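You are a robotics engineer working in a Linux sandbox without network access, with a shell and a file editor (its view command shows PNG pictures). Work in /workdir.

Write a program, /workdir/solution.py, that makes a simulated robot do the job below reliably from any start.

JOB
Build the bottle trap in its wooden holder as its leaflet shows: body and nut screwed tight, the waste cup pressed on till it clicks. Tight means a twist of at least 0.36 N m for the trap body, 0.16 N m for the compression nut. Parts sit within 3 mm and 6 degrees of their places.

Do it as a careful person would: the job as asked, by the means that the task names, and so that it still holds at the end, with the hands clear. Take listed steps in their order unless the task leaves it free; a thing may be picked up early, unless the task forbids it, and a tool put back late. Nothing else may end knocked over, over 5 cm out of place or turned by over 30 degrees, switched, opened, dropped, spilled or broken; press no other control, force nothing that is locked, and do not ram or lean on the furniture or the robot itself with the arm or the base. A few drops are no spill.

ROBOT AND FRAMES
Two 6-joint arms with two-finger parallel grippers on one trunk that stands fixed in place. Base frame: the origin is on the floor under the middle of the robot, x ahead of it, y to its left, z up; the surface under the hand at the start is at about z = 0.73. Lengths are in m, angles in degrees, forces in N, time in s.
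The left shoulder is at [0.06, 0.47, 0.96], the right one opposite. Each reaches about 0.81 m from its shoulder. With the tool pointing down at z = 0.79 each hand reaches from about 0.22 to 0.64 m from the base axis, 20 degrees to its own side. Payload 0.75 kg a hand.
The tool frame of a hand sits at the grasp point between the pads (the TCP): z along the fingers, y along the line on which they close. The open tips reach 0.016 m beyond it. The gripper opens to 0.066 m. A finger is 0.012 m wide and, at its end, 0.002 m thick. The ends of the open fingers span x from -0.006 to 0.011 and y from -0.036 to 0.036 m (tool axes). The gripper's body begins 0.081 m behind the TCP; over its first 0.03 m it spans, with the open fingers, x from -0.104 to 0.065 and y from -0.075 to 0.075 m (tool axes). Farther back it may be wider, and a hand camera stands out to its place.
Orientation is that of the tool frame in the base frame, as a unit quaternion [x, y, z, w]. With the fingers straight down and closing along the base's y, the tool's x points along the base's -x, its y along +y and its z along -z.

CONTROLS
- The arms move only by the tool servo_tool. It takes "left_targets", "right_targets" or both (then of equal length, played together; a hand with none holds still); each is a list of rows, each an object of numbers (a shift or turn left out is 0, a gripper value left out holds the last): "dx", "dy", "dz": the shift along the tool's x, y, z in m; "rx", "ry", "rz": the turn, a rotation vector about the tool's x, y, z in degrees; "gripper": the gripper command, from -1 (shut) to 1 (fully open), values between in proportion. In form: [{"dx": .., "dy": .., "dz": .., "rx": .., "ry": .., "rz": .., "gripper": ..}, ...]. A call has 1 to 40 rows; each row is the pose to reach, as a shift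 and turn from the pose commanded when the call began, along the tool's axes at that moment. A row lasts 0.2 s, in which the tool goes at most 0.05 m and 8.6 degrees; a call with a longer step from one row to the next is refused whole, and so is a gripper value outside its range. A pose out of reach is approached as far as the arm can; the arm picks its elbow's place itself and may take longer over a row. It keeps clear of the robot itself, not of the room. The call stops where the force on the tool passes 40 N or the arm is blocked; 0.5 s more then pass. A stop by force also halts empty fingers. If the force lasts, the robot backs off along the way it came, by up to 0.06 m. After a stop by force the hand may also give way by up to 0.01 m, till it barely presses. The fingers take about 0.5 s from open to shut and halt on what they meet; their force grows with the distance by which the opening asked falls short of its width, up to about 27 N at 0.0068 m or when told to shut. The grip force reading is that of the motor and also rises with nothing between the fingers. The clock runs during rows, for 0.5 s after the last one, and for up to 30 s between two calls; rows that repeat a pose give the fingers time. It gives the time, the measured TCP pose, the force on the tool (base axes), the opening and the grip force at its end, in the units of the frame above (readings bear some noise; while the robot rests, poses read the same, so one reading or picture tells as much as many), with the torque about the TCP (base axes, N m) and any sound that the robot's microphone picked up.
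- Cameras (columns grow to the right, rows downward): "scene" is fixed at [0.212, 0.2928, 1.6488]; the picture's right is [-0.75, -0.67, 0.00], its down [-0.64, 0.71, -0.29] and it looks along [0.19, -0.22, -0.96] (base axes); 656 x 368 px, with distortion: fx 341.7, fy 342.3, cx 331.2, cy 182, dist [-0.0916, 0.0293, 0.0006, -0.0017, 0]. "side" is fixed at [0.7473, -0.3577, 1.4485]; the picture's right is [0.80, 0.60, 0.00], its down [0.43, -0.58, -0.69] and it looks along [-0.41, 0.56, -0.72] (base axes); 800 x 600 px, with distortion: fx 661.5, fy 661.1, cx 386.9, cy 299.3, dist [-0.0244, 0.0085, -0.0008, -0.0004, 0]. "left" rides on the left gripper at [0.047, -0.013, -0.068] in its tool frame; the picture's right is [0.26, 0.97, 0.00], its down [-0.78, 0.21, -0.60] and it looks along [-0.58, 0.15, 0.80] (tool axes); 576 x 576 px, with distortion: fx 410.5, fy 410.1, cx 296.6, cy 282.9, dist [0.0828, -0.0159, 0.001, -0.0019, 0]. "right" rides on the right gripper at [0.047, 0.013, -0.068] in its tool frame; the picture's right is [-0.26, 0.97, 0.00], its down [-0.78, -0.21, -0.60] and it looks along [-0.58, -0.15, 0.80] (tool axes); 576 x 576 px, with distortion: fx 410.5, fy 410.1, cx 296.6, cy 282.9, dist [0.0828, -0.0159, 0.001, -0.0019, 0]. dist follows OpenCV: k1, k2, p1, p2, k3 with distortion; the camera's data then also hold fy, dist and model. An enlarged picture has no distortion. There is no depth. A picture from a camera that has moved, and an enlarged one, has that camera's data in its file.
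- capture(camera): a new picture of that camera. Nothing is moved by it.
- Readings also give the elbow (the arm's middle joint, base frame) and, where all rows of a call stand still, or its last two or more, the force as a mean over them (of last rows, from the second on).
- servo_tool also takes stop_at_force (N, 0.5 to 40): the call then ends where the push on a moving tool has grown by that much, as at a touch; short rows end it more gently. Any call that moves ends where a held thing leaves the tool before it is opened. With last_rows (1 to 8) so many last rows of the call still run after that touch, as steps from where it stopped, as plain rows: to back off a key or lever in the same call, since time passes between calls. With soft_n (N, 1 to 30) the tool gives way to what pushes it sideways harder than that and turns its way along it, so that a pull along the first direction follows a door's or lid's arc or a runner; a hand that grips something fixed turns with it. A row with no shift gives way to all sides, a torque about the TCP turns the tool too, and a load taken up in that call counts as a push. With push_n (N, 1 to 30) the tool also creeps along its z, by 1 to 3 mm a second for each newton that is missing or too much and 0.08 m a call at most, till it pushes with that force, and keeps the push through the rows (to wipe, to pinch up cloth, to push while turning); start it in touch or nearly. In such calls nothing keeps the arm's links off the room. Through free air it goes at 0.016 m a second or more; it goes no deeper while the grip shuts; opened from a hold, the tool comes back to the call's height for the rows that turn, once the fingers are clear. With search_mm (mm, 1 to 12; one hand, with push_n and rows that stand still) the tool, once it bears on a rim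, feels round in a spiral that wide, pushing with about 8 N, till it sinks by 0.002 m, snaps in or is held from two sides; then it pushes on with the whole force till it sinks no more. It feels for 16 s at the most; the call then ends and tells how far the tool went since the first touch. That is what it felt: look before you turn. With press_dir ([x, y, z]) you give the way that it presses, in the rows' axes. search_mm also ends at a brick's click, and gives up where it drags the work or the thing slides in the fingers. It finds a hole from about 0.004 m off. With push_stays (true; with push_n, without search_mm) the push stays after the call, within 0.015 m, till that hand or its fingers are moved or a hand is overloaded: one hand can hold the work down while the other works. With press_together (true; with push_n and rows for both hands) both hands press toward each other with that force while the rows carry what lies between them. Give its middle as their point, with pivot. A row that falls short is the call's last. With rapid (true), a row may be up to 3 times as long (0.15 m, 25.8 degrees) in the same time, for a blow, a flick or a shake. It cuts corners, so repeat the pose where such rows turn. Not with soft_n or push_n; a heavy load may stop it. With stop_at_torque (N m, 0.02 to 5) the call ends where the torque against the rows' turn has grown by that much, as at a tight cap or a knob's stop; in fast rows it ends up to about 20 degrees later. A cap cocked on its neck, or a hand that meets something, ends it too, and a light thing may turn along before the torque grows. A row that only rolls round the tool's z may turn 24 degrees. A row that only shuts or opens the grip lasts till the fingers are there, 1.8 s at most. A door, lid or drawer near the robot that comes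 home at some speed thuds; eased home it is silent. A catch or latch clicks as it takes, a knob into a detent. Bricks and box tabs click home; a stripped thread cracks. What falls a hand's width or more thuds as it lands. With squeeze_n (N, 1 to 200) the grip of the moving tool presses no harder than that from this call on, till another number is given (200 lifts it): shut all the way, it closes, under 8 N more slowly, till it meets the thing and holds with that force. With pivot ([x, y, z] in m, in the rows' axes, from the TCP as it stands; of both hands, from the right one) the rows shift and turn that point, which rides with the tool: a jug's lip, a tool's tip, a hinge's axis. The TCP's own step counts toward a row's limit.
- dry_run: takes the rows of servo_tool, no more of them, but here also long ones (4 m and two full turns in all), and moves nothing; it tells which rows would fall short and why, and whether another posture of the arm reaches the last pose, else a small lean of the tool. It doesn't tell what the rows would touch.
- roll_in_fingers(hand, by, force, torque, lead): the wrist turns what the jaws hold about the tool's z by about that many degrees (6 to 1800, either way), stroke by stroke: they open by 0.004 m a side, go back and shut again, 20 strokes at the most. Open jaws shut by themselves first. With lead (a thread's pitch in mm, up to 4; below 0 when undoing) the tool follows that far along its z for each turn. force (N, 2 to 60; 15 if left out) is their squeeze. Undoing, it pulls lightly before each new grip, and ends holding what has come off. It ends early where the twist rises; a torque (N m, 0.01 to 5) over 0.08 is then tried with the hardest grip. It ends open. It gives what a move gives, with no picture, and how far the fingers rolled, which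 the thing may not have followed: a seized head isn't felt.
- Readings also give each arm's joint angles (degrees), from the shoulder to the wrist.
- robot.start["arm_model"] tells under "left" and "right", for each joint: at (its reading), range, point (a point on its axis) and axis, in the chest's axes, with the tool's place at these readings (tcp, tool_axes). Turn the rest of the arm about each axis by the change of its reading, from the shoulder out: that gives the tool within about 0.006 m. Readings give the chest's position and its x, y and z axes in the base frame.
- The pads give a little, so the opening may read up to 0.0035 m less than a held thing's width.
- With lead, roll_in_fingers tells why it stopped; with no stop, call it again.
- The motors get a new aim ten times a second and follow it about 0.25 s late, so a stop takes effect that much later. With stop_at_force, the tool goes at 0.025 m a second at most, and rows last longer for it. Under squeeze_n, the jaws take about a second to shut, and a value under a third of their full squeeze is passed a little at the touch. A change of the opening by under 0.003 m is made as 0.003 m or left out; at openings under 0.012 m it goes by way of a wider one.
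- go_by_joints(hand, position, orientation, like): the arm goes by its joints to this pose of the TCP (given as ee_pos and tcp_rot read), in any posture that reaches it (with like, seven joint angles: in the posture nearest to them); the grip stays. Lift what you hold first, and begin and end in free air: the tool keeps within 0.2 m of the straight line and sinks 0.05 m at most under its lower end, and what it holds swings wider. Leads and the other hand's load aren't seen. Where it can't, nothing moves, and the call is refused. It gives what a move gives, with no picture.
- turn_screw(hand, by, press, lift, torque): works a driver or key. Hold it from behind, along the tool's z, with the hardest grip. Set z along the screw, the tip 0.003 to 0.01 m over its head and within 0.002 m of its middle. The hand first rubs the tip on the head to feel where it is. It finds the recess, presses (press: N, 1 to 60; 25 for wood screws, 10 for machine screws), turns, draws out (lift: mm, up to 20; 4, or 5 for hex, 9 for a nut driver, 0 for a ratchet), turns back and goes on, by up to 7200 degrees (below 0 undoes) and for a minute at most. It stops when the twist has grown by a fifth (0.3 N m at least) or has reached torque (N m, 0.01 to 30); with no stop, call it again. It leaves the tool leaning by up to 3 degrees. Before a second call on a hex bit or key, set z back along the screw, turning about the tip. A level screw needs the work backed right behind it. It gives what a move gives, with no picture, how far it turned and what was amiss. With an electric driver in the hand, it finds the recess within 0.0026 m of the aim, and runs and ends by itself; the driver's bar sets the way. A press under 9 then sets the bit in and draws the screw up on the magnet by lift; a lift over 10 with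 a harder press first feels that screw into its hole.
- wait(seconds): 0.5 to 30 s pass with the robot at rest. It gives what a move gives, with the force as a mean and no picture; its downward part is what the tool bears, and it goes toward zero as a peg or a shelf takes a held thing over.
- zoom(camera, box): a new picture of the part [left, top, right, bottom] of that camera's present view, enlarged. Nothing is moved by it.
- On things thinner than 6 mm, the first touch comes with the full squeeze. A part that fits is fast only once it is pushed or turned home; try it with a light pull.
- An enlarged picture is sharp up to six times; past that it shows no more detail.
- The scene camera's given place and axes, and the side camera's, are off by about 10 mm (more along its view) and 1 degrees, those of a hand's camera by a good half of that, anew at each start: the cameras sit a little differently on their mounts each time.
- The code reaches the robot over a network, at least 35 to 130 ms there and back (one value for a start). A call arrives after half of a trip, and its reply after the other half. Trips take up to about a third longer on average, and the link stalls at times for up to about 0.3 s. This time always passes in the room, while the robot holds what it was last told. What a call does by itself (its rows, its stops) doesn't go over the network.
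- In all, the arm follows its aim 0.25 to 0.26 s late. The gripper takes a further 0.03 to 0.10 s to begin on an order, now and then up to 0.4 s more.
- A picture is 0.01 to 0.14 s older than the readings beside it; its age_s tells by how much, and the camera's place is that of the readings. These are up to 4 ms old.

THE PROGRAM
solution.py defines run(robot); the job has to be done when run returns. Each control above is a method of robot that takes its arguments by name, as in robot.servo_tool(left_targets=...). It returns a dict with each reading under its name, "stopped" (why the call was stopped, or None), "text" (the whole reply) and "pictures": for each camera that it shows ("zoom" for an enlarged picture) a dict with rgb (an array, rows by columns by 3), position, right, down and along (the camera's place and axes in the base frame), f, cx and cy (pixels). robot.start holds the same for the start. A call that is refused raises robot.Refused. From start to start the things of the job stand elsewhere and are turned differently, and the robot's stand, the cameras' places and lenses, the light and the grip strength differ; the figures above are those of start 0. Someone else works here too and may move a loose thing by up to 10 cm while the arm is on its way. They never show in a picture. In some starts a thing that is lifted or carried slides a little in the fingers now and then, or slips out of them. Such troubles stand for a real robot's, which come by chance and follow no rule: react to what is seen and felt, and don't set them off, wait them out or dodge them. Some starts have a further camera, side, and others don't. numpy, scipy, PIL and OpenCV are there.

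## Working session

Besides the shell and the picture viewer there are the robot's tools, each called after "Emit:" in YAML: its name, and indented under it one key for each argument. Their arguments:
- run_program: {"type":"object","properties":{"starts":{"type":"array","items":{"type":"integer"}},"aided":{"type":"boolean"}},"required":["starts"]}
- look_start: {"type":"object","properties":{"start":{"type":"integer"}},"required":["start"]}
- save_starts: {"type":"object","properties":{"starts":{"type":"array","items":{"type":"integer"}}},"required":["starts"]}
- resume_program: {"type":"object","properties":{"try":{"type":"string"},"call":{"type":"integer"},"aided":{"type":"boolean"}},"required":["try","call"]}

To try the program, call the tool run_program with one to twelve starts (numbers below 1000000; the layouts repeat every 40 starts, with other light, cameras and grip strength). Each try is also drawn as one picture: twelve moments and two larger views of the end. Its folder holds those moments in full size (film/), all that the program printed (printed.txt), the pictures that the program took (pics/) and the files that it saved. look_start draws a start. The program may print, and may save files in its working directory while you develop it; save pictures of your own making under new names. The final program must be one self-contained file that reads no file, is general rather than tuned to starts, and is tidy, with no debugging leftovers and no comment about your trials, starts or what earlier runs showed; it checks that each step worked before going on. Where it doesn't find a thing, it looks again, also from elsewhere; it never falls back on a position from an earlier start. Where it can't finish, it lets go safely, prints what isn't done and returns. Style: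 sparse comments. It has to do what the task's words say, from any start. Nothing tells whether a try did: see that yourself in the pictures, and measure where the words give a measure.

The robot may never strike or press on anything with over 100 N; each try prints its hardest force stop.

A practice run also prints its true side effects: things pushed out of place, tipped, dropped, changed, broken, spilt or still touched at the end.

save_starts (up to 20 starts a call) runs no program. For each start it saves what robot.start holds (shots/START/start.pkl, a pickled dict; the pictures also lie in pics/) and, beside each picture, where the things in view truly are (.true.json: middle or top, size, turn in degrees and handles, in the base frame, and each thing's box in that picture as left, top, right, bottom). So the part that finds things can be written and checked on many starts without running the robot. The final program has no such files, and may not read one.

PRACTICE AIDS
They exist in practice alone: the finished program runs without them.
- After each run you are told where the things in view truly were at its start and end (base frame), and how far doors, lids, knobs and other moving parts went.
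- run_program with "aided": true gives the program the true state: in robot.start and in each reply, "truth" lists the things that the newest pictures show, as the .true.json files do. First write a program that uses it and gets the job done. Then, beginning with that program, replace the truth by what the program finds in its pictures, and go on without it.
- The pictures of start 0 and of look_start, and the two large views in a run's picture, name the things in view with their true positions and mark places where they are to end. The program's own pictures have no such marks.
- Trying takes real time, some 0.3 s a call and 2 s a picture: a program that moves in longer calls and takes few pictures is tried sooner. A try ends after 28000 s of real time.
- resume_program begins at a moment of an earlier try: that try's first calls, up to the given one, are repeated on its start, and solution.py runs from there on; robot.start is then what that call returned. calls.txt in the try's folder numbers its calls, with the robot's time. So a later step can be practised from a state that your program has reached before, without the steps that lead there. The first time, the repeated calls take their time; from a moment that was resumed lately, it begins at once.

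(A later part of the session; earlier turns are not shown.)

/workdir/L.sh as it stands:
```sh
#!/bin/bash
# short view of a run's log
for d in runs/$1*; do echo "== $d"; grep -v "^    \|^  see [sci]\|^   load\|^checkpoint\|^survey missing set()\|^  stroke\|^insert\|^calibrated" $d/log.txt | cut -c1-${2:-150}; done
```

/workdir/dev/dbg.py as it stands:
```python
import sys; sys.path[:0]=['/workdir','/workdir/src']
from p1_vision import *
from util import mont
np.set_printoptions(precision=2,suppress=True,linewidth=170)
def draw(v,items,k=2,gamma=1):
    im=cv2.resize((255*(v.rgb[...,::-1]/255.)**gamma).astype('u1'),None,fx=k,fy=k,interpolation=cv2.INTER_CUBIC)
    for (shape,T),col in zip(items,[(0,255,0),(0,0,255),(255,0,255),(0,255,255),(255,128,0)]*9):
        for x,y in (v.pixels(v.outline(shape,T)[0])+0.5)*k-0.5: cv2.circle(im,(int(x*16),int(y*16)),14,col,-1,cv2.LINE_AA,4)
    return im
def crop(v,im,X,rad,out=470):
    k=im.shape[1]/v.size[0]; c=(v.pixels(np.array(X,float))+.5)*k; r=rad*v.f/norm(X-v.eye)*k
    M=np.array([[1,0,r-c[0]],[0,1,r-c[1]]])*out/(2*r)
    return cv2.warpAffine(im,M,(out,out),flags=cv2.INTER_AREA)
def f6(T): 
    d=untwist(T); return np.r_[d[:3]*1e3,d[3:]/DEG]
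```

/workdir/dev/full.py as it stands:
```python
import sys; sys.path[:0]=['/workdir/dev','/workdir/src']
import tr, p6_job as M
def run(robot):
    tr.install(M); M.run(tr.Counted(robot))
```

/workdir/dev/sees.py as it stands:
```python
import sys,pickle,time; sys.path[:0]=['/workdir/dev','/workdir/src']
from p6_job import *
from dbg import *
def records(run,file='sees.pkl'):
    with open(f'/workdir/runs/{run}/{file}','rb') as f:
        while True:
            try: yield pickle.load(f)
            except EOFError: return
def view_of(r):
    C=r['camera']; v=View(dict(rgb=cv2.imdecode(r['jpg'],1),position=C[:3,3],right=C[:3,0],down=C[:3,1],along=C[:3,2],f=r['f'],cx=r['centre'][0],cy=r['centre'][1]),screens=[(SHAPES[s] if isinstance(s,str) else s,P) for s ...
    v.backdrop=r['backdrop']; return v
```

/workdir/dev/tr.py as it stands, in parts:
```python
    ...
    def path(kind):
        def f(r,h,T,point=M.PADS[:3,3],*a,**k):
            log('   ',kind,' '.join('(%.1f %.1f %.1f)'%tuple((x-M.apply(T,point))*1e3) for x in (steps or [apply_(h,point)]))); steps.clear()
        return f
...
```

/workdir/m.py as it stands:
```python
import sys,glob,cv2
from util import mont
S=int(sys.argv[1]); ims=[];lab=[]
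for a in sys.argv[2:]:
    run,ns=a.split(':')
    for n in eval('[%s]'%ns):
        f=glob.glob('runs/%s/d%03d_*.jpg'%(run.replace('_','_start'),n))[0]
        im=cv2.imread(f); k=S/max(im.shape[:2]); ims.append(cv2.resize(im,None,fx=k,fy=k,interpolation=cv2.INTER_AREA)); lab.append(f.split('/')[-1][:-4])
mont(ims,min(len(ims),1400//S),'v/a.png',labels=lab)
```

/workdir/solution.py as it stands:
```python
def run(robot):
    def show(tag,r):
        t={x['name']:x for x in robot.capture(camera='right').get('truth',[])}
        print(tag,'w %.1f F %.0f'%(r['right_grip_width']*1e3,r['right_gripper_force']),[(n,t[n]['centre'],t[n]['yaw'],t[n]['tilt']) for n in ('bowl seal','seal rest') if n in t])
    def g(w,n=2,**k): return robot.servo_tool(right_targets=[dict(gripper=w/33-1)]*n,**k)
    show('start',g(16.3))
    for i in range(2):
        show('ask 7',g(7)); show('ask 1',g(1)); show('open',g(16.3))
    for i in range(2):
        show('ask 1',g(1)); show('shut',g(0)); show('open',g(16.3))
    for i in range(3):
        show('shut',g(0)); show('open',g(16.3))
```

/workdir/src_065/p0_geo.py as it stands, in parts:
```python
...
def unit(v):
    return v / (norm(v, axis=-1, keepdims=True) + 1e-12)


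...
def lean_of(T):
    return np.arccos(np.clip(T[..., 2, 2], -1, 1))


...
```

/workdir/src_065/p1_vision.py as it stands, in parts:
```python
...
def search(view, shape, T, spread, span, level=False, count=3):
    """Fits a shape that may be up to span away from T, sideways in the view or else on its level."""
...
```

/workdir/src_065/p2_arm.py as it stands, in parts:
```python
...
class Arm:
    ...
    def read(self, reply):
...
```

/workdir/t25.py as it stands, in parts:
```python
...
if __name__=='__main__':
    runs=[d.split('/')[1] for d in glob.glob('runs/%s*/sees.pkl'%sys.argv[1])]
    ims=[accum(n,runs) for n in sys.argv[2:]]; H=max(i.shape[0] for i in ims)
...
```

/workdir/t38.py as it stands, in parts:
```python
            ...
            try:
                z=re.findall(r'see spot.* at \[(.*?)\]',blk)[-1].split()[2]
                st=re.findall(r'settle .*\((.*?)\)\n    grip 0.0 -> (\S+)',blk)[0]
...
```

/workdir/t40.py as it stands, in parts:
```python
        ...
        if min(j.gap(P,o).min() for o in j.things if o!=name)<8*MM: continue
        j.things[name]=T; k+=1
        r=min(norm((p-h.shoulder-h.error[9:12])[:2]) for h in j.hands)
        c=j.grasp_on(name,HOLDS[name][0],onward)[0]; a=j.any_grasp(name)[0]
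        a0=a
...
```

```bash
cd /workdir && sed -i 's/        j.things\[name\]=T; k+=1/        j.things[name]=T/; s/        c=j.grasp_on(name,HOLDS/        k+=1 if r>float(sys.argv[3]) else 0.002\n        if r<=float(sys.argv[3]): continue\n        c=j.grasp_on(name,HOLDS/' t40.py && (python t40.py body 25 0.71 > v/o1.txt & python t40.py tube 25 0.68 > v/o2.txt; wait; cat v/o1.txt v/o2.txt); cp dev/full.py solution.py
```

```text
056_start3 rel [0.18 0.05] r 0.76 axis -0 leaf 25
0.68 0.72 149 direct 0.36 any 0.960 after clearing 1.000
0.72 0.8 142 direct 0.20 any 0.951 after clearing 0.993
056_start3 rel [0.16 0.07] r 0.75 axis -105 leaf 54
056_start3 rel [0.18 0.07] r 0.76 axis 72 leaf 41
058_start1 rel [0.17 0.02] r 0.73 axis -72 leaf 34
058_start1 rel [0.18 0.03] r 0.75 axis -70 leaf 27
058_start1 rel [ 0.19 -0.05] r 0.71 axis 121 leaf 13
058_start1 rel [0.17 0.06] r 0.75 axis -100 leaf 31
058_start1 rel [0.14 0.06] r 0.73 axis -123 leaf 47
059_start11 rel [0.18 0.16] r 0.73 axis -97 leaf 26
059_start11 rel [0.18 0.12] r 0.76 axis -112 leaf 13
059_start11 rel [0.18 0.07] r 0.74 axis 106 leaf 30
059_start14 rel [0.19 0.19] r 0.73 axis -98 leaf 26
059_start14 rel [0.14 0.08] r 0.72 axis 16 leaf 40
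059_start14 rel [0.12 0.09] r 0.70 axis -105 leaf 82
0.68 0.72 320 direct 0.56 any 0.975 after clearing 0.991
0.72 0.8 46 direct 0.43 any 0.761 after clearing 0.783
```

Emit:
run_program:
  starts: [14,15,16,17]

```text
start 14: the program ran to its end; ended at 1007 s after 522 calls; force stops 0; side effects: none; picture: runs/065_start14/film.png
truly, at the start (base frame, m): trap bowl middle [0.576, 0.095, 0.76], turned -44.0 degrees; bowl seal middle [0.312, -0.027, 0.746], turned -92.0 degrees; inlet tube middle [0.326, -0.329, 0.782], turned -57.0 degrees; tube seal middle [0.31, -0.107, 0.747], turned -92.0 degrees; basket strainer middle [0.362, 0.106, 0.744], turned 73.0 degrees; trap body middle [0.613, -0.073, 0.756], turned 146.0 degrees; compression nut middle [0.658, -0.275, 0.742], turned -36.0 degrees; waste cup middle [0.427, -0.229, 0.749], turned -90.0 degrees; soap tank middle [0.36, 0.21, 0.753], turned -90.0 degrees; seal rest middle [0.311, -0.062, 0.737], turned -2.0 degrees; drip dish middle [0.445, 0.21, 0.738], turned -90.0 degrees; bristle head middle [0.54, 0.21, 0.749], turned -90.0 degrees; tank cap middle [0.615, 0.21, 0.739], turned -90.0 degrees; tube stand middle [0.575, -0.235, 0.747], turned -90.0 degrees
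truly, at the end (base frame, m): trap bowl middle [0.405, 0.041, 0.758], turned -131.0 degrees; bowl seal middle [0.312, -0.027, 0.746], turned -92.0 degrees; inlet tube middle [0.326, -0.329, 0.782], turned -57.0 degrees; tube seal middle [0.31, -0.107, 0.747], turned -92.0 degrees; basket strainer middle [0.362, 0.106, 0.744], turned 73.0 degrees; trap body middle [0.613, -0.073, 0.756], turned 146.0 degrees; compression nut middle [0.658, -0.275, 0.742], turned -36.0 degrees; waste cup middle [0.427, -0.229, 0.749], turned -90.0 degrees; plate divider middle [0.425, -0.68, 0.778], turned -90.0 degrees; plate divider middle [0.465, -0.68, 0.778], turned -90.0 degrees; green tea towel middle [0.451, 0.559, 0.754], its own corners [[0.445, 0.577, 0.733], [0.539, 0.449, 0.745], [0.37, 0.484, 0.733], [0.411, 0.692, 0.733]], 23% lying open; plate divider middle [0.505, -0.68, 0.778], turned -90.0 degrees; divider block middle [0.505, -0.68, 0.741], turned -90.0 degrees; plate divider middle [0.545, -0.68, 0.778], turned -90.0 degrees
Trouble: the left arm was stopped: stopped in row 13 (left hand): the held thing left the tool; the commanded pose is now the measured one
Trouble: the bowl is nowhere to be seen
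Trouble: the bowl is nowhere to be seen
Trouble: the bowl is nowhere to be seen
Trouble: the bowl is nowhere to be seen
Trouble: the bowl is nowhere to be seen
Trouble: the bowl is nowhere to be seen
Trouble: the bowl is nowhere to be seen
Not fitted: bowl, bowl seal, body, tube, tube seal, nut, cup, strainer

start 15: the program ran to its end; ended at 2463 s after 1550 calls; force stops 0; side effects: none; picture: runs/065_start15/film.png
truly, at the start (base frame, m): trap bowl middle [0.341, 0.298, 0.76], turned -128.0 degrees; bowl seal middle [0.343, 0.197, 0.746], turned -97.0 degrees; inlet tube middle [0.434, 0.051, 0.79], turned 6.0 degrees; tube seal middle [0.334, 0.118, 0.747], turned -97.0 degrees; basket strainer middle [0.601, 0.223, 0.744], turned -159.0 degrees; trap body middle [0.566, 0.129, 0.758], turned -174.0 degrees; compression nut middle [0.401, -0.055, 0.742], turned 65.0 degrees; waste cup middle [0.608, 0.044, 0.749], turned 96.0 degrees; seal rest middle [0.339, 0.163, 0.737], turned -7.0 degrees; soap tank middle [0.36, 0.41, 0.753], turned -90.0 degrees; drip dish middle [0.445, 0.41, 0.738], turned -90.0 degrees; tube stand middle [0.575, -0.035, 0.747], turned -90.0 degrees; bristle head middle [0.54, 0.41, 0.749], turned -90.0 degrees; tank cap middle [0.615, 0.41, 0.739], turned -90.0 degrees
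truly, at the end (base frame, m): trap bowl middle [0.485, 0.09, 0.768], turned -153.0 degrees; bowl seal middle [0.486, 0.09, 0.784], turned 1.0 degrees; inlet tube middle [0.486, 0.09, 0.853], turned 116.0 degrees; tube seal middle [0.486, 0.09, 0.872], turned -6.0 degrees; basket strainer middle [0.601, 0.223, 0.744], turned -159.0 degrees; trap body middle [0.485, 0.078, 0.826], turned -88.0 degrees; compression nut middle [0.485, 0.09, 0.867], turned -157.0 degrees; waste cup middle [0.519, -0.027, 0.755], turned -24.0 degrees; plate divider middle [0.425, -0.48, 0.778], turned -90.0 degrees; green tea towel middle [0.451, 0.759, 0.754], its own corners [[0.445, 0.777, 0.733], [0.539, 0.649, 0.745], [0.37, 0.684, 0.733], [0.411, 0.892, 0.733]], 23% lying open; plate divider middle [0.465, -0.48, 0.778], turned -90.0 degrees; soap tank middle [0.36, 0.41, 0.753], turned -90.0 degrees; plate divider middle [0.505, -0.48, 0.778], turned -90.0 degrees
Trouble: the left arm was stopped: stopped in row 15 (left hand): the held thing left the tool; the commanded pose is now the measured one
Trouble: the bowl does not go in
Trouble: the bowl does not go in
Trouble: the tube seal has missed its seat
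Trouble: the fingers missed the tube seal
Trouble: the tube seal is not home
Trouble: the cup is nowhere to be seen
Trouble: the cup is nowhere to be seen
Trouble: the cup is nowhere to be seen
Trouble: the cup is nowhere to be seen
Trouble: the cup is nowhere to be seen
Trouble: the cup is nowhere to be seen
Trouble: the cup is nowhere to be seen
Trouble: the cup is nowhere to be seen
Not fitted: cup, strainer

start 16: the program ran to its end; ended at 1427 s after 965 calls; force stops 0; side effects: none; picture: runs/065_start16/film.png
truly, at the start (base frame, m): trap bowl middle [0.509, 0.148, 0.76], turned 122.0 degrees; bowl seal middle [0.33, 0.05, 0.746], turned -97.0 degrees; inlet tube middle [0.573, -0.02, 0.782], turned 70.0 degrees; tube seal middle [0.32, -0.029, 0.747], turned -97.0 degrees; basket strainer middle [0.303, 0.15, 0.744], turned 77.0 degrees; trap body middle [0.455, -0.155, 0.756], turned 130.0 degrees; compression nut middle [0.438, -0.274, 0.742], turned 176.0 degrees; waste cup middle [0.318, -0.191, 0.749], turned 6.0 degrees; soap tank middle [0.36, 0.26, 0.753], turned -90.0 degrees; drip dish middle [0.445, 0.26, 0.738], turned -90.0 degrees; seal rest middle [0.326, 0.015, 0.737], turned -7.0 degrees; bristle head middle [0.54, 0.26, 0.749], turned -90.0 degrees; tank cap middle [0.615, 0.26, 0.739], turned -90.0 degrees; tube stand middle [0.575, -0.185, 0.747], turned -90.0 degrees
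truly, at the end (base frame, m): trap bowl middle [0.485, -0.06, 0.768], turned 27.0 degrees; bowl seal middle [0.485, -0.06, 0.784], turned -131.0 degrees; inlet tube middle [0.484, -0.061, 0.853], turned 67.0 degrees; tube seal middle [0.484, -0.061, 0.872], turned -173.0 degrees; basket strainer middle [0.483, -0.06, 0.929], turned 46.0 degrees; trap body middle [0.486, -0.072, 0.826], turned -83.0 degrees; compression nut middle [0.485, -0.06, 0.867], turned -58.0 degrees; waste cup middle [0.484, -0.061, 0.911], turned -64.0 degrees; plate divider middle [0.425, -0.63, 0.778], turned -90.0 degrees; plate divider middle [0.465, -0.63, 0.778], turned -90.0 degrees; green tea towel middle [0.451, 0.609, 0.754], its own corners [[0.445, 0.627, 0.733], [0.539, 0.499, 0.745], [0.37, 0.534, 0.733], [0.411, 0.742, 0.733]], 23% lying open; plate divider middle [0.505, -0.63, 0.778], turned -90.0 degrees; divider block middle [0.505, -0.63, 0.741], turned -90.0 degrees; plate divider middle [0.545, -0.63, 0.778], turned -90.0 degrees
Trouble: the tube seal has missed its seat
The trap is built.

start 17: the program ran to its end; ended at 1647 s after 1067 calls; force stops 0; side effects: none; picture: runs/065_start17/film.png
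truly, at the start (base frame, m): trap bowl middle [0.415, 0.207, 0.76], turned -78.0 degrees; bowl seal middle [0.334, 0.07, 0.746], turned -90.0 degrees; inlet tube middle [0.308, -0.112, 0.782], turned -111.0 degrees; tube seal middle [0.334, -0.01, 0.747], turned -90.0 degrees; basket strainer middle [0.611, 0.058, 0.744], turned 2.0 degrees; trap body middle [0.622, 0.201, 0.756], turned 126.0 degrees; compression nut middle [0.448, -0.073, 0.742], turned -156.0 degrees; waste cup middle [0.32, 0.171, 0.749], turned 135.0 degrees; soap tank middle [0.36, 0.36, 0.753], turned -90.0 degrees; drip dish middle [0.445, 0.36, 0.738], turned -90.0 degrees; seal rest middle [0.334, 0.035, 0.737], turned 0.0 degrees; bristle head middle [0.54, 0.36, 0.749], turned -90.0 degrees; tube stand middle [0.575, -0.085, 0.747], turned -90.0 degrees; tank cap middle [0.615, 0.36, 0.739], turned -90.0 degrees
truly, at the end (base frame, m): trap bowl middle [0.485, 0.04, 0.768], turned -153.0 degrees; bowl seal middle [0.485, 0.039, 0.784], turned -18.0 degrees; inlet tube middle [0.485, 0.04, 0.853], turned -99.0 degrees; tube seal middle [0.485, 0.04, 0.872], turned -70.0 degrees; basket strainer middle [0.485, 0.04, 0.929], turned -21.0 degrees; trap body middle [0.485, 0.029, 0.826], turned -91.0 degrees; compression nut middle [0.485, 0.04, 0.867], turned -48.0 degrees; waste cup middle [0.485, 0.04, 0.911], turned 65.0 degrees; plate divider middle [0.425, -0.53, 0.778], turned -90.0 degrees; green tea towel middle [0.451, 0.709, 0.754], its own corners [[0.445, 0.727, 0.733], [0.539, 0.599, 0.745], [0.37, 0.634, 0.733], [0.411, 0.842, 0.733]], 23% lying open; plate divider middle [0.465, -0.53, 0.778], turned -90.0 degrees; plate divider middle [0.505, -0.53, 0.778], turned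 -90.0 degrees
Trouble: the left arm was stopped: left hand out of reach, approached as far as the arm can
Trouble: the tube seal has missed its seat
Trouble: the strainer is not where it was
The trap is built.
```

```bash
cd /workdir && ./L.sh 065_start14 170; ./L.sh 065_start15 170 | grep -v "scout"
```

```text
== runs/065_start14
take bowl left w 49 lean 50 [ 24.6  58.7  60.4  56.2  51.5 -98.3] t=224 c=89
   !! insert: the left arm was stopped: stopped in row 13 (left hand): the held thing left the tool; the commanded pose is now the measured one
let go ['bowl', None]
survey missing {'bowl'} t=267 c=121
  see FAIL inspect bowl 0.27 374 #4
  see FAIL inspect bowl 0.25 301 #5
  see FAIL inspect bowl 0.19 433 #6
   !! inspect: the bowl is not on the stack
  scout set() t=312 c=137
  scout set() t=316 c=140
  scout set() t=319 c=143
  scout set() t=324 c=146
  scout set() t=328 c=149
  scout set() t=332 c=152
  scout set() t=337 c=155
  scout set() t=350 c=160
  scout set() t=359 c=165
  scout set() t=363 c=168
   !! fit_part: the bowl is nowhere to be seen
let go [None, None]
survey missing {'bowl'} t=371 c=179
  see FAIL inspect bowl 0.26 372 #7
  see FAIL inspect bowl 0.25 304 #8
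  see FAIL inspect bowl 0.18 378 #9
   !! inspect: the bowl is not on the stack
  scout set() t=418 c=195
  scout set() t=422 c=198
  scout set() t=426 c=201
  scout set() t=430 c=204
  scout set() t=434 c=207
  scout set() t=438 c=210
  scout set() t=451 c=215
  scout set() t=455 c=218
  scout set() t=464 c=223
  scout set() t=468 c=226
   !! fit_part: the bowl is nowhere to be seen
let go [None, None]
survey missing {'bowl'} t=477 c=237
  see FAIL inspect bowl 0.25 388 #10
  see FAIL inspect bowl 0.24 311 #11
  see FAIL inspect bowl 0.18 435 #12
   !! inspect: the bowl is not on the stack
  scout set() t=525 c=253
  scout set() t=528 c=256
  scout set() t=532 c=259
  scout set() t=536 c=262
  scout set() t=541 c=265
  scout set() t=545 c=268
  scout set() t=558 c=273
  scout set() t=562 c=276
  scout set() t=571 c=281
  scout set() t=576 c=284
   !! fit_part: the bowl is nowhere to be seen
let go [None, None]
survey missing {'bowl'} t=584 c=295
  see FAIL inspect bowl 0.26 389 #13
  see FAIL inspect bowl 0.26 305 #14
  see FAIL inspect bowl 0.18 380 #15
   !! inspect: the bowl is not on the stack
  scout set() t=632 c=311
  scout set() t=636 c=314
  scout set() t=640 c=317
  scout set() t=644 c=320
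  scout set() t=649 c=323
  scout set() t=652 c=326
  scout set() t=666 c=331
  scout set() t=670 c=334
  scout set() t=679 c=339
  scout set() t=683 c=342
   !! fit_part: the bowl is nowhere to be seen
let go [None, None]
survey missing {'bowl'} t=691 c=353
  see FAIL inspect bowl 0.26 371 #16
  see FAIL inspect bowl 0.26 308 #17
  see FAIL inspect bowl 0.18 382 #18
   !! inspect: the bowl is not on the stack
  scout set() t=740 c=369
  scout set() t=743 c=372
  scout set() t=747 c=375
  scout set() t=752 c=378
  scout set() t=756 c=381
  scout set() t=759 c=384
  scout set() t=774 c=390
  scout set() t=778 c=393
  scout set() t=787 c=398
  scout set() t=791 c=401
   !! fit_part: the bowl is nowhere to be seen
let go [None, None]
survey missing {'bowl'} t=799 c=412
  see FAIL inspect bowl 0.26 384 #19
  see FAIL inspect bowl 0.26 328 #20
  see FAIL inspect bowl 0.17 434 #21
   !! inspect: the bowl is not on the stack
  scout set() t=845 c=428
  scout set() t=849 c=431
  scout set() t=853 c=434
  scout set() t=856 c=437
  scout set() t=861 c=440
  scout set() t=865 c=443
  scout set() t=878 c=448
  scout set() t=882 c=451
  scout set() t=891 c=456
  scout set() t=895 c=459
   !! fit_part: the bowl is nowhere to be seen
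let go [None, None]
survey missing {'bowl'} t=903 c=470
  see FAIL inspect bowl 0.26 379 #22
  see FAIL inspect bowl 0.25 308 #23
  see FAIL inspect bowl 0.18 440 #24
   !! inspect: the bowl is not on the stack
  scout set() t=949 c=486
  scout set() t=953 c=489
  scout set() t=956 c=492
  scout set() t=960 c=495
  scout set() t=965 c=498
  scout set() t=968 c=501
  scout set() t=982 c=506
  scout set() t=986 c=509
  scout set() t=994 c=514
  scout set() t=998 c=517
   !! fit_part: the bowl is nowhere to be seen
let go [None, None]
== runs/065_start15
take tube left w 32 lean 0 [ 49.4  49.1  53.4  -1.3  75.9 -87.5] t=217 c=85
set down tube t=243 c=103
take cup left w 60 lean 30 [ 36.4  66.5  38.1   8.4  44.8 -15.3] t=267 c=121
set down cup t=293 c=138
   !! set_down: the left arm was stopped: stopped in row 15 (left hand): the held thing left the tool; the commanded pose is now the measured one
let go ['cup', None]
survey missing {'cup'} t=308 c=150
take bowl left w 49 lean 20 [  20.3   18.2  125.3   27.6   42.  -118.9] t=308 c=150
   !! insert: the bowl does not go in
let go ['bowl', None]
set down bowl t=458 c=263
survey missing {'cup'} t=490 c=284
take bowl left w 49 lean 20 [ 66.1  49.1  66.    6.7  44.3 -17.3] t=490 c=284
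   !! insert: the bowl does not go in
let go ['bowl', None]
set down bowl t=640 c=396
survey missing {'cup'} t=672 c=416
take bowl left w 49 lean 20 [ 66.2  49.3  65.7   6.5  44.2 -17.8] t=672 c=416
  inspect bowl [8.6 1.  0. ] t=754 c=475
survey missing {'cup'} t=763 c=483
take bowl seal left w 4 lean 0 [ 43.   32.3 105.   -1.1  41.2 -54. ] t=763 c=483
   neck d [ 0.3  0.3 -0.2  0.1 -0.1 -0. ] top [491.4  68.7 798.4] 0.80 367 #34
   neck d [-0.2  0.3  0.2 -0.   0.   0. ] top [491.2  68.4 798.6] 0.85 284 #36
   neck d [ 0.1  0.1 -0.2 -0.   0.  -0. ] top [491.1  68.5 798.3] 0.83 353 #38
  inspect bowl seal [44.2  0.1  4.4] t=821 c=526
survey missing {'cup'} t=828 c=534
take body left w 42 lean 42 [ 17.7  62.9  51.3  44.7  67.7 -75.7] t=828 c=534
  inspect body [53.2  0.6  0. ] t=886 c=570
take body left w 42 lean 10 [ 45.8  52.2  41.6 -11.   86.3 103. ] t=886 c=570
  inspect body [47.6  0.3  0. ] t=1084 c=693
take body left w 58 lean 10 [ 41.2  43.7  63.8   3.   61.8 -19.7] t=1084 c=693
  inspect body [47.4  0.4  0. ] t=1118 c=719
survey missing {'cup'} t=1127 c=727
take tube left w 32 lean 20 [ 19.   25.3 101.3  22.   41.1 -63.3] t=1127 c=727
  inspect tube [16.   0.4  0. ] t=1186 c=775
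survey missing {'cup'} t=1195 c=783
take tube seal left w 4 lean 10 [ 48.2  36.8  96.1  12.   43.  -77.9] t=1195 c=783
   neck d [-0.4 -0.1 -0.  -0.1  0.2 -0. ] top [491.   69.2 906.7] 0.80 150 #61
   neck d [-0.3  0.  -0.  -0.   0.1 -0. ] top [490.9  69.  906.6] 0.81 154 #63
  inspect tube seal [97.6  0.7 22.4] t=1248 c=820
   !! fit_part: the tube seal has missed its seat
let go [None, None]
  inspect tube seal [97.7  0.6 22.4] t=1256 c=826
take tube seal left w 4 lean 24 [ 43.1  31.4  73.9  -5.1  49.5 -56. ] t=1256 c=826
   !! take: the fingers missed the tube seal
let go [None, None]
  inspect tube seal [97.7  0.3 20.5] t=1291 c=850
  inspect tube seal [89.8  1.1 14.3] t=1325 c=872
   !! fit_part: the tube seal is not home
let go [None, None]
  inspect tube seal [89.8  0.9 14.3] t=1334 c=878
  inspect tube seal [67.9  1.6  0. ] t=1364 c=900
survey missing {'cup'} t=1372 c=908
take nut left w 53 lean 20 [57.2 57.  58.2  0.7 43.8 -0.7] t=1372 c=908
  inspect nut [59.5  0.9  0. ] t=1426 c=946
take nut left w 53 lean 10 [ 45.7  53.   38.3 -10.7  89.9 108.8] t=1426 c=946
  inspect nut [54.3  0.3  0. ] t=1632 c=1073
take nut left w 53 lean 10 [ 41.2  41.4  61.2   2.8  66.7 -18.7] t=1632 c=1073
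  inspect nut [54.6  0.6  0. ] t=1670 c=1100
survey missing {'cup'} t=1679 c=1108
  see FAIL inspect cup 0.29 351 #83
  see FAIL inspect cup 0.31 318 #84
  see FAIL inspect cup 0.21 343 #85
   !! inspect: the cup is not on the stack
   !! fit_part: the cup is nowhere to be seen
let go [None, None]
survey missing {'cup'} t=1776 c=1164
  see FAIL inspect cup 0.28 351 #86
  see FAIL inspect cup 0.36 345 #87
  see FAIL inspect cup 0.24 336 #88
   !! inspect: the cup is not on the stack
   !! fit_part: the cup is nowhere to be seen
let go [None, None]
survey missing {'cup'} t=1874 c=1220
  see FAIL inspect cup 0.33 350 #89
  see FAIL inspect cup 0.37 305 #90
  see FAIL inspect cup 0.22 333 #91
   !! inspect: the cup is not on the stack
   !! fit_part: the cup is nowhere to be seen
let go [None, None]
survey missing {'cup'} t=1973 c=1276
  see FAIL inspect cup 0.32 335 #92
  see FAIL inspect cup 0.36 344 #93
  see FAIL inspect cup 0.22 329 #94
   !! inspect: the cup is not on the stack
   !! fit_part: the cup is nowhere to be seen
let go [None, None]
survey missing {'cup'} t=2070 c=1332
  see FAIL inspect cup 0.34 350 #95
  see FAIL inspect cup 0.37 313 #96
  see FAIL inspect cup 0.22 332 #97
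   !! inspect: the cup is not on the stack
   !! fit_part: the cup is nowhere to be seen
let go [None, None]
survey missing {'cup'} t=2168 c=1388
  see FAIL inspect cup 0.29 359 #98
  see FAIL inspect cup 0.38 307 #99
  see FAIL inspect cup 0.23 351 #100
   !! inspect: the cup is not on the stack
   !! fit_part: the cup is nowhere to be seen
let go [None, None]
survey missing {'cup'} t=2266 c=1444
  see FAIL inspect cup 0.30 351 #101
  see FAIL inspect cup 0.38 305 #102
  see FAIL inspect cup 0.23 334 #103
   !! inspect: the cup is not on the stack
   !! fit_part: the cup is nowhere to be seen
let go [None, None]
survey missing {'cup'} t=2364 c=1500
  see FAIL inspect cup 0.28 348 #104
  see FAIL inspect cup 0.37 295 #105
  see FAIL inspect cup 0.23 333 #106
   !! inspect: the cup is not on the stack
   !! fit_part: the cup is nowhere to be seen
let go [None, None]
```

View /workdir/runs/065_start14/film.png

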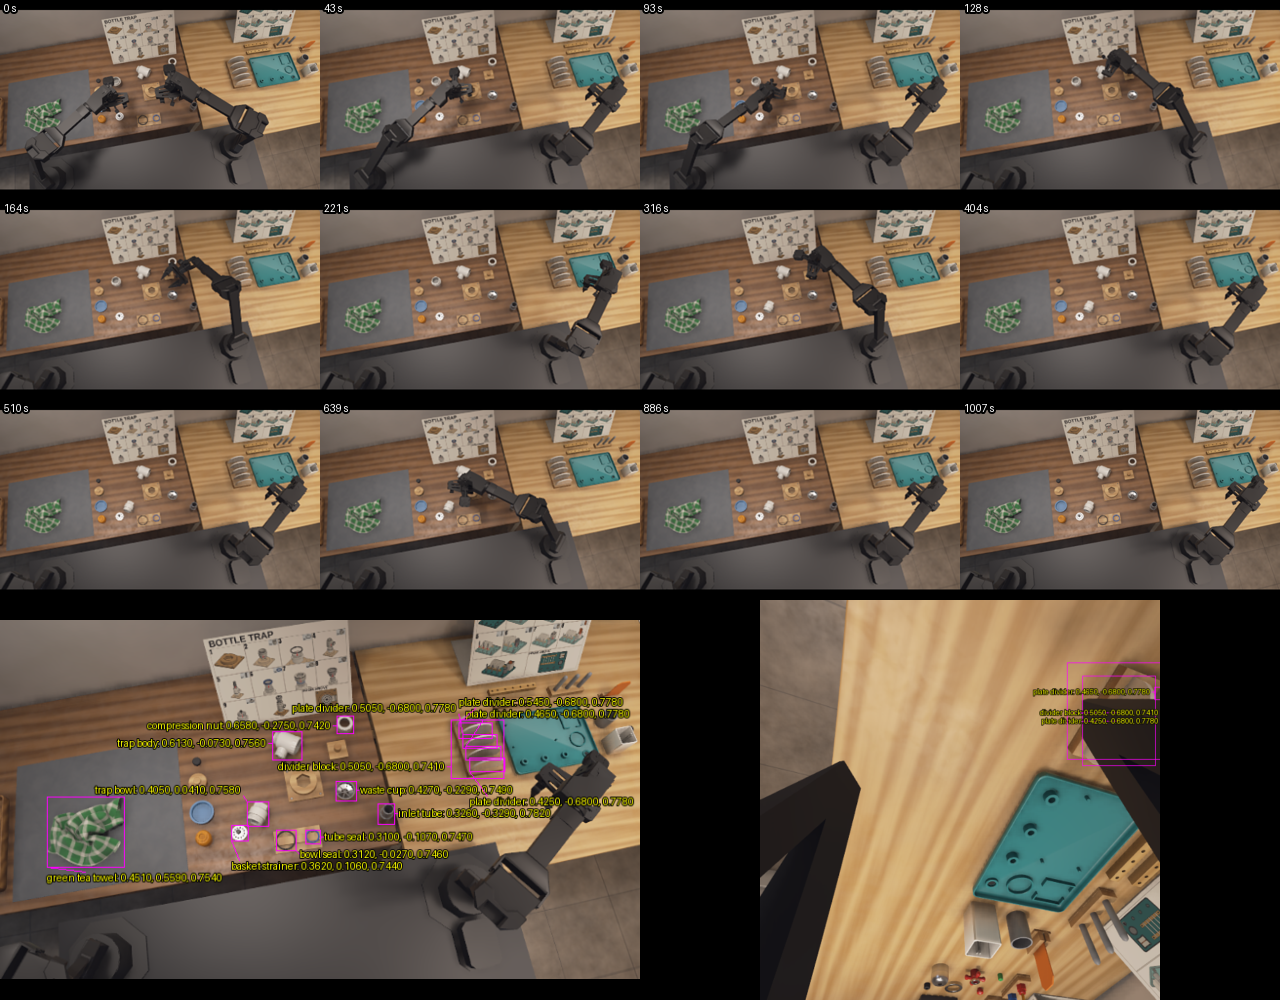

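```bash
cd /workdir && for s in 15 16 17; do echo == $s; awk '/^take tube seal/{n++} n==1{print} /inspect tube seal \[/{if(n==1)exit}' runs/065_start$s/log.txt | cut -c1-175; done
```

```text
== 15
take tube seal left w 4 lean 10 [ 48.2  36.8  96.1  12.   43.  -77.9] t=1195 c=783
  see spot tube seal d [-0.2 -0.3  0.6 -0.1  0.9  0. ] at [338.9  97.  744.7] lean 0.4 0.93 343 sh 0.76 #56 tone -0.19 -0.95
  see spot tube seal d [ 0.2 -0.   0.  -0.2  0.1  0. ] at [339.1  97.  744.8] lean 0.2 0.95 319 sh 0.71 #57 tone -0.31 -0.92
    settle (0.7 -0.6 -1.4)
    lower (-0.3 -0.1 1.6) (1.1 -0.1 -0.3)
    settle (1.1 -0.1 0.5)
    lower (1.1 -0.1 -0.5)
    grip 0.0 -> 3.6 34N
  see check_load tube seal d [ 2.3 -1.4  0.1 -0.6  2.5 -0.2] at [341.2  96.  789.7] lean 2.5 0.94 222 sh 0.49 #58 tone -0.43 -0.82
   load w 3.5 [  3.5 -18.3  17.5] yaw -0.7
insert tube seal t=1219 c=799
  see check_load tube seal d [ 0.  -0.2 -0.3 -0.4 -0.8  0.4] at [491.7  70.1 928.4] lean 0.7 0.94 222 sh 0.49 #59 tone -0.18 -1.01
   load w 3.5 [  3.4 -18.2  17.8] yaw 90.7
    settle (-0.7 1.0 -1.3) (1.7 -0.4 -0.9) (-0.7 -0.3 -1.0) (-0.9 0.1 -4.2) (0.6 -0.1 -1.7) (-0.6 -0.1 -2.4)
  see check_load tube seal d [ 0.  -0.  -0.2 -0.3 -0.5  0. ] at [490.5  69.3 910.8] lean 0.7 0.94 217 sh 0.48 #60 tone -0.04 -1.03
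   load w 3.5 [  3.4 -18.2  18. ] yaw 90.5
   neck d [-0.4 -0.1 -0.  -0.1  0.2 -0. ] top [491.   69.2 906.7] 0.80 150 #61
    settle (0.0 0.1 1.4)
  see check_load tube seal d [ 0.  -0.  -0.1 -0.1 -0.1  0. ] at [490.7  69.6 909.4] lean 0.2 0.95 218 sh 0.49 #62 tone -0.10 -1.02
   load w 3.5 [  3.4 -18.2  18.1] yaw 90.0
   neck d [-0.3  0.  -0.  -0.   0.1 -0. ] top [490.9  69.  906.6] 0.81 154 #63
    grip 17.5 -> 17.5 0N
  see inspect tube seal d [ -0.2  -0.8 -10.2 -22.    3.3  -2. ] at [491.5  69.4 899.2] lean 22.4 0.85 407 sh 0.86 #64 tone -0.31 -0.97
  inspect tube seal [97.6  0.7 22.4] t=1248 c=820
== 16
take tube seal right w 4 lean 20 [-52.4  44.2  83.7 -22.7  44.4  74.3] t=805 c=525
  see spot tube seal d [ 0.6 -0.6  0.8  0.3  0.3 -0. ] at [305.9 -29.  744.8] lean 0.3 0.91 406 sh 0.90 #36 tone -0.28 -0.85
  see spot tube seal d [-0.3  0.2  0.1  0.1  0.1  0. ] at [305.7 -28.7 745. ] lean 0.1 0.94 358 sh 0.80 #37 tone -0.35 -0.81
    settle (0.7 1.2 0.9) (-0.1 0.2 0.8)
    lower (0.7 0.2 0.5) (0.3 0.6 0.5) (-0.0 -0.1 -1.1)
    settle (-0.0 -0.1 -0.3)
    lower (-0.0 -0.1 -1.3)
    grip 0.0 -> 4.0 28N
  see check_load tube seal d [0.1 0.1 1.5 0.3 3.  0.2] at [305.8 -28.1 790.9] lean 2.9 0.89 241 sh 0.54 #38 tone -0.55 -0.79
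   load w 4.0 [ 3.9 18.2 16.5] yaw 0.5
insert tube seal t=833 c=543
  see check_load tube seal d [ 0.1 -0.1 -0.1  0.1 -0.5 -0. ] at [470.7 -61.2 934. ] lean 0.3 0.91 241 sh 0.54 #39 tone -0.09 -0.89
   load w 4.0 [ 4.1 18.2 16.5] yaw -50.5
    settle (0.4 0.3 1.2)
  see check_load tube seal d [ 0.  -0.  -0.  -0.  -0.2 -0.3] at [471.  -61.2 913.7] lean 0.5 0.93 241 sh 0.54 #40 tone -0.01 -0.92
   load w 4.0 [ 4.1 18.2 16.5] yaw -50.8
   neck d [-0.4 -0.4 -0.  -0.   0.   0. ] top [470.2 -61.8 906.7] 0.81 177 #41
    settle (0.3 -0.1 -0.2)
  see check_load tube seal d [ 0.   0.  -0.   0.1 -0.1 -0.3] at [470.1 -62.1 907.6] lean 0.2 0.93 242 sh 0.54 #42 tone 0.05 -0.94
   load w 4.0 [ 4.1 18.1 16.6] yaw -50.8
   neck d [-0.4 -0.1  0.1  0.   0.1 -0. ] top [469.9 -62.1 906.8] 0.80 142 #43
    grip 18.0 -> 17.8 0N
  see inspect tube seal d [ 0.1  0.4 -6.9 -9.4 20.2  0.5] at [470.5 -61.9 900.7] lean 22.3 0.84 378 sh 0.85 #44 tone -0.54 -0.81
  inspect tube seal [98.9  1.6 22.3] t=853 c=558
== 17
take tube seal left w 4 lean 20 [ 66.1  46.7  77.7 -17.7  41.5  59.9] t=908 c=530
  see spot tube seal d [ 0.5 -0.3  0.7  0.3  0.3 -0. ] at [336.  -13.7 744.9] lean 0.0 0.93 449 sh 1.00 #40 tone -0.25 -1.10
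  see spot tube seal d [-0.1  0.  -0.2  0.   0.1 -0. ] at [335.9 -13.7 744.7] lean 0.1 0.90 370 sh 0.83 #41 tone -0.57 -1.01
    settle (0.3 -1.1 1.2)
    lower (-0.5 -0.8 3.4) (-0.5 -0.2 1.9) (-0.6 0.3 -0.2)
    settle (-0.6 0.3 0.6)
    lower (-0.6 0.3 -0.4)
    grip 0.0 -> 3.7 33N
  see check_load tube seal d [-1.3  0.3  1.3  1.5 -3.5  0.2] at [335.2 -12.3 790. ] lean 4.1 0.91 236 sh 0.53 #42 tone -0.65 -1.01
   load w 3.7 [ 5.1 18.1 16.8] yaw 0.1
insert tube seal t=936 c=547
  see check_load tube seal d [-0.1  0.  -0.1 -0.1  0.1  0.3] at [485.7  38.6 931.6] lean 0.2 0.89 236 sh 0.53 #43 tone -0.55 -1.02
   load w 3.4 [ 5.2 18.1 16.9] yaw -28.9
    settle (0.4 -0.8 -0.1) (-0.5 0.4 -2.0) (1.2 0.7 -1.3) (-0.4 0.1 -1.2)
  see check_load tube seal d [-0.  -0.  -0.  -0.2  0.1  0.2] at [486.2  38.  911.2] lean 0.3 0.91 237 sh 0.53 #44 tone -0.50 -1.05
   load w 3.4 [ 5.2 18.1 16.9] yaw -29.2
   neck d [ 0.5 -0.4  0.1 -0.3 -0.3  0. ] top [486.8  37.8 906.5] 0.81 156 #45
    settle (-1.1 0.3 -0.7) (1.2 -0.9 0.8) (-1.3 0.6 -0.7) (1.5 -1.2 1.5)
  see check_load tube seal d [ 0.  -0.  -0.  -0.1  0.   0. ] at [487.8  37.2 909.9] lean 0.2 0.90 237 sh 0.53 #46 tone -0.44 -1.07
   load w 3.4 [ 5.2 18.1 16.9] yaw -29.2
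   neck d [-0.4  0.1  0.2  0.2  0.2 -0. ] top [486.9  37.6 906.7] 0.85 157 #47
    settle (-0.4 0.4 -0.8) (-0.8 -0.5 -0.3) (1.6 -1.8 0.2) (-0.9 1.7 -1.4)
  see check_load tube seal d [ 0.  -0.  -0.  -0.1 -0.  -0.3] at [485.9  39.5 907.1] lean 0.5 0.91 237 sh 0.53 #48 tone -0.49 -1.06
   load w 3.4 [ 5.2 18.1 17. ] yaw -29.4
   neck d [-0.2  0.2 -0.4  0.   0.2 -0. ] top [486.9  37.7 906.3] 0.84 187 #49
    settle (1.3 0.5 0.7) (-0.4 -0.1 -0.7)
  see check_load tube seal d [-0.  -0.  -0.  -0.   0.   0.2] at [486.1  38.  907.3] lean 0.2 0.91 237 sh 0.53 #50 tone -0.49 -1.07
   load w 3.4 [ 5.2 18.1 17. ] yaw -29.2
   neck d [-0.3  0.3  0.   0.2  0.2  0. ] top [487.   37.8 906.3] 0.86 161 #51
    settle (-0.0 -0.7 0.1) (-0.3 0.6 -0.6) (-0.7 0.1 -1.6) (0.5 0.0 -1.5)
  see check_load tube seal d [-0.  -0.  -0.  -0.1  0.   0.2] at [487.5  37.7 906.8] lean 0.2 0.91 236 sh 0.53 #52 tone -0.43 -1.07
   load w 3.4 [ 5.3 18.1 17. ] yaw -28.9
   neck d [-0.4  0.2 -0.   0.1  0.2  0. ] top [486.9  37.7 906.3] 0.88 147 #53
    grip 17.4 -> 17.4 0N
  see inspect tube seal d [ -0.6  -0.4  -6.2 -13.1  12.    0.9] at [486.8  37.7 900.6] lean 17.9 0.90 371 sh 0.83 #54 tone -0.34 -1.10
  inspect tube seal [99.3  0.8 17.9] t=983 c=585
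```

```bash
cd /workdir && cat > t41.py <<'E'
import sys,glob,re; sys.path[:0]=['dev','src']
from sees import *
for d in sorted(glob.glob('runs/%s*/sees.pkl'%sys.argv[1])):
    run=d.split('/')[1]; R={r['n']:r for r in records(run)}; L=open(d.replace('sees.pkl','log.txt')).read().split('\n')
    for i,l in enumerate(L):
        if 'neck d' in l and 'grip' in L[i+1]:
            top=np.array(re.search(r'top \[(.*?)\]',l)[1].split(),float); n=int(l.split('#')[1]); r=R[n-1]
            if r['name']!=sys.argv[2]: continue
            load=np.array(re.search(r'\[(.*?)\]',L[i-1])[1].split(),float)
            T=r['T']; right=r['camera'][:3,0]; a=R.get(n+1)
            # tool y from camera axes
            side=[x for x in L[:i] if x.startswith('take')][-1]; sg=1 if ' left' in side else -1
            rr,al=np.array([0.2564*sg,0.9666,0]),np.array([-0.5779,0.1531*sg,0.8016]); Rt=r['camera'][:3,:3]@np.c_[rr,np.cross(al,rr),al].T
            h=unit(-np.sign(load[1])*Rt[:,1]*[1,1,0]); t=np.cross(UP,h); m=T[:3,3]*1e3-top
            tip=(Rt@(np.array([3.6,0,16])-load))[2]-5*abs(Rt[2,0])
            o='%s miss held %.1f tan %.1f z %.1f tip %.1f lean %.0f'%(run,m@h,m@t,m[2],m[2]+tip,180-np.arccos(Rt[2,2])/DEG)
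            if a and a['T'] is not None:
                z=a['T'][:3,2]; o+=' -> z %.1f tilt %.0f high side %.0f'%(a['T'][2,3]*1e3-top[2],lean_of(a['T'])/DEG,np.arctan2(-z@t,-z@h)/DEG)
            print(o)
E
python t41.py '0[456]' 'tube seal'; python t41.py '06' 'bowl seal'
```

```text
053_start12 miss held -0.2 tan 0.3 z 0.4 tip 1.9 lean 10 -> z -36.6 tilt 0 high side 53
056_start3 miss held 0.0 tan -0.4 z 2.8 tip 5.4 lean 23 -> z -36.9 tilt 1 high side 107
056_start6 miss held 0.0 tan -0.5 z 0.9 tip 1.6 lean 1
056_start7 miss held -0.3 tan -0.6 z 1.5 tip 3.3 lean 0 -> z -4.8 tilt 20 high side 54
056_start7 miss held 0.1 tan 0.4 z -0.8 tip 2.0 lean 20 -> z -6.4 tilt 18 high side 146
056_start7 miss held 0.4 tan 0.0 z 2.7 tip 4.1 lean 0 -> z -37.0 tilt 12 high side 78
056_start8 miss held 0.3 tan -0.2 z -1.3 tip 0.6 lean 22 -> z -38.2 tilt 0 high side 161
058_start1 miss held 0.8 tan 0.2 z 0.1 tip 1.1 lean 21 -> z -37.4 tilt 0 high side -35
059_start10 miss held -0.1 tan 0.6 z 1.0 tip 4.9 lean 18 -> z -37.6 tilt 0 high side 147
059_start11 miss held -0.2 tan 0.2 z 0.9 tip 2.3 lean 7 -> z -37.8 tilt 1 high side 97
059_start13 miss held 0.2 tan 0.1 z 1.0 tip 2.8 lean 1 -> z -37.4 tilt 1 high side 62
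059_start5 miss held 0.6 tan -0.1 z -1.5 tip 2.5 lean 20 -> z -37.5 tilt 0 high side 152
059_start9 miss held -0.1 tan -0.2 z 2.6 tip 4.0 lean 0 -> z -37.1 tilt 4 high side 70
065_start15 miss held 0.4 tan 0.5 z 2.8 tip 4.4 lean 9 -> z -7.4 tilt 22 high side -69
065_start16 miss held 0.1 tan 0.1 z 0.8 tip 0.4 lean 18 -> z -6.1 tilt 22 high side -174
065_start16 miss held -0.5 tan -0.1 z 1.4 tip 2.3 lean 31 -> z -7.5 tilt 15 high side 9
065_start17 miss held -0.5 tan 0.4 z 0.5 tip 1.3 lean 17 -> z -5.7 tilt 18 high side -21
065_start17 miss held -0.3 tan -0.8 z 0.1 tip 0.8 lean 28 -> z -37.0 tilt 0 high side -10
065_start15 miss held -0.7 tan 0.1 z 1.5 tip 2.2 lean 0 -> z -15.8 tilt 4 high side -82
065_start16 miss held 0.1 tan 0.3 z 0.5 tip 0.8 lean 10 -> z -16.0 tilt 0 high side -136
065_start17 miss held -0.0 tan 0.1 z 1.4 tip 3.0 lean 10 -> z -16.0 tilt 0 high side 149
```

```bash
cd /workdir && grep -n "load w\|see check_load bowl d\|lower" runs/065_start15/log.txt | sed -n '/check_load bowl/,$p' | head -22 | cut -c1-260; echo; grep -B4 -A3 "!! " runs/065_start17/log.txt | grep -v "tube seal\|settle\|neck" | cut -c1-200; python m.py 460 065_15:9,10,11,31 065_14:3 065_15:6
```

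```text
45:  see check_load bowl d [ 0.2  0.1  0.3 -0.2 -0.3 -0. ] at [346.8 276.8 775.9] lean 0.5 0.83 589 sh 0.84 #9 tone 0.07 -0.27
46:   load w 47.3 [22.2  0.3 63.8] yaw 17.7
48:  see check_load bowl d [ 0.1  0.1  0.   0.1 -0.  -0.2] at [490.6  70.  780.3] lean 0.2 0.76 589 sh 0.85 #10 tone -0.17 -0.29
49:   load w 47.3 [22.4  0.3 63.7] yaw 90.0
51:    lower (0.7 -0.6 4.7) (0.9 -0.5 4.4) (0.9 -0.1 4.1) (1.8 -0.4 4.1) (1.8 -0.0 3.9) (1.7 -0.2 4.1) (1.5 -0.7 4.1) (1.6 -0.4 3.9) (1.2 -0.7 4.1) (1.9 -0.5 3.7)
52:  see check_load bowl d [ 1.7  3.2  0.2  3.3 -1.8 -0. ] at [481.9  67.7 768.5] lean 4.6 0.70 595 sh 0.83 #11 tone 0.04 -0.28
53:   load w 47.3 [25.7  0.9 62.3] yaw 141.7
55:    lower (-0.3 2.7 4.5) (0.3 -0.6 3.5) (1.6 -1.2 3.0) (1.5 -1.0 2.9) (0.7 -0.8 3.3) (4.3 -2.0 2.3) (3.0 -1.8 2.6) (1.9 -1.3 2.8) (3.1 -1.7 2.5) (2.0 -1.4 2.6) (2.8 -1.5 2.3)
56:  see check_load bowl d [ 2.   2.2  0.4  2.3 -2.  -0. ] at [481.2  69.7 769. ] lean 4.3 0.76 588 sh 0.81 #12 tone -0.26 -0.29
57:   load w 47.0 [28.2  1.1 60.8] yaw 115.6
59:    lower (-0.1 -0.1 9.9) (-0.8 0.7 7.8) (1.0 -1.5 7.6) (0.4 0.9 5.0) (0.5 1.3 4.6) (0.1 -0.4 3.5) (0.3 -0.6 3.4) (0.9 -0.8 3.3) (1.0 -0.7 3.2) (1.2 -0.7 3.1) (1.0 -0.5 3.1) (1.0 -0.6 3.3) (1.6 -0.7 3.0) (-0.2 -1.6 3.9) (1.2 -1.6 3.5)
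60:  see check_load bowl d [ 2.3  2.3  0.1  2.4 -2.4 -0. ] at [482.4  66.6 770.4] lean 3.9 0.74 571 sh 0.79 #13 tone -0.13 -0.29
61:   load w 46.9 [31.   1.6 59.2] yaw 114.3
63:    lower (-0.1 1.1 9.1) (0.1 0.9 8.4) (0.7 0.4 7.5) (0.4 0.4 6.2) (0.9 -0.6 5.7) (0.2 0.2 4.2) (0.2 -0.1 4.1) (0.2 -0.0 4.0) (0.6 -0.9 4.3) (0.6 -0.4 3.7) (0.4 -0.5 3.7) (0.7 -0.6 3.9) (1.4 -0.7 3.6) (1.1 -0.8 3.8) (1.2 -0.7 3.7)
68:  see check_load bowl d [ 0.9  1.1  0.   1.2 -1.  -0. ] at [485.9  72.2 791.3] lean 2.7 0.75 556 sh 0.79 #14 tone 0.02 -0.28
69:   load w 46.9 [32.2  1.9 58.4] yaw 120.5
71:    lower (0.4 -0.5 6.9) (-0.0 -0.2 4.9) (-0.1 -0.4 4.8) (-0.5 0.2 2.6) (0.9 -0.7 1.3) (0.7 0.0 1.2) (0.5 -0.3 1.2) (0.3 -1.0 1.3)
78:    lower (-1.2 2.1 -3.1)
80:    lower (0.9 -0.9 -0.4)
82:  see check_load bowl d [ 1.2  0.8 -0.2 -0.1  0.1  0. ] at [ 301.4 -110.   773.4] lean 0.1 0.79 576 sh 0.83 #17 tone 0.26 -0.25
83:   load w 47.2 [23.6 -0.5 63.2] yaw -31.7
85:  see check_load bowl d [ 0.1  0.  -0.   0.  -0.1  0.1] at [488.8  70.7 777.3] lean 0.2 0.82 575 sh 0.83 #18 tone 0.12 -0.26

take body left w 58 lean 10 [ 42.5  50.4  51.    8.6  68.2 151.5] t=697 c=389
  see spot body d [-0.6 -0.2 -0.8 -0.  -0.1 23.7] at [486.8  38.5 785.3] lean 0.1 0.79 488 sh 0.88 #26 tone -0.19 -0.31
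  see spot body d [-0.4 -0.1  0.4  0.1  0.1 28.2] at [486.6  39.  785.8] lean 0.2 0.77 498 sh 0.86 #27 tone -0.29 -0.29
    reply None {'left hand out of reach, approached as far as the arm can': 'row 6 (row 6: joint 6 at its end (1 is at the shoulder); short by 0.002 m and 4.0 degrees)'}
   !! take: the left arm was stopped: left hand out of reach, approached as far as the arm can
checkpoint trouble398 call 398
let go [None, None]
    grip 66.0 -> 66.0 0N
--
    grip 17.4 -> 17.4 0N
checkpoint trouble585 call 585
let go [None, None]
    grip 66.0 -> 66.0 0N
--
checkpoint cup call 990
survey missing set() t=1558 c=1004
take strainer left w 14 lean 40 [ 27.7  64.9  48.1  43.7  41.  113.1] t=1558 c=1004
  see FAIL spot strainer 0.10 334 #90
   !! take: the strainer is not where it was
checkpoint trouble1007 call 1007
let go [None, None]
    grip 66.0 -> 66.0 0N
```

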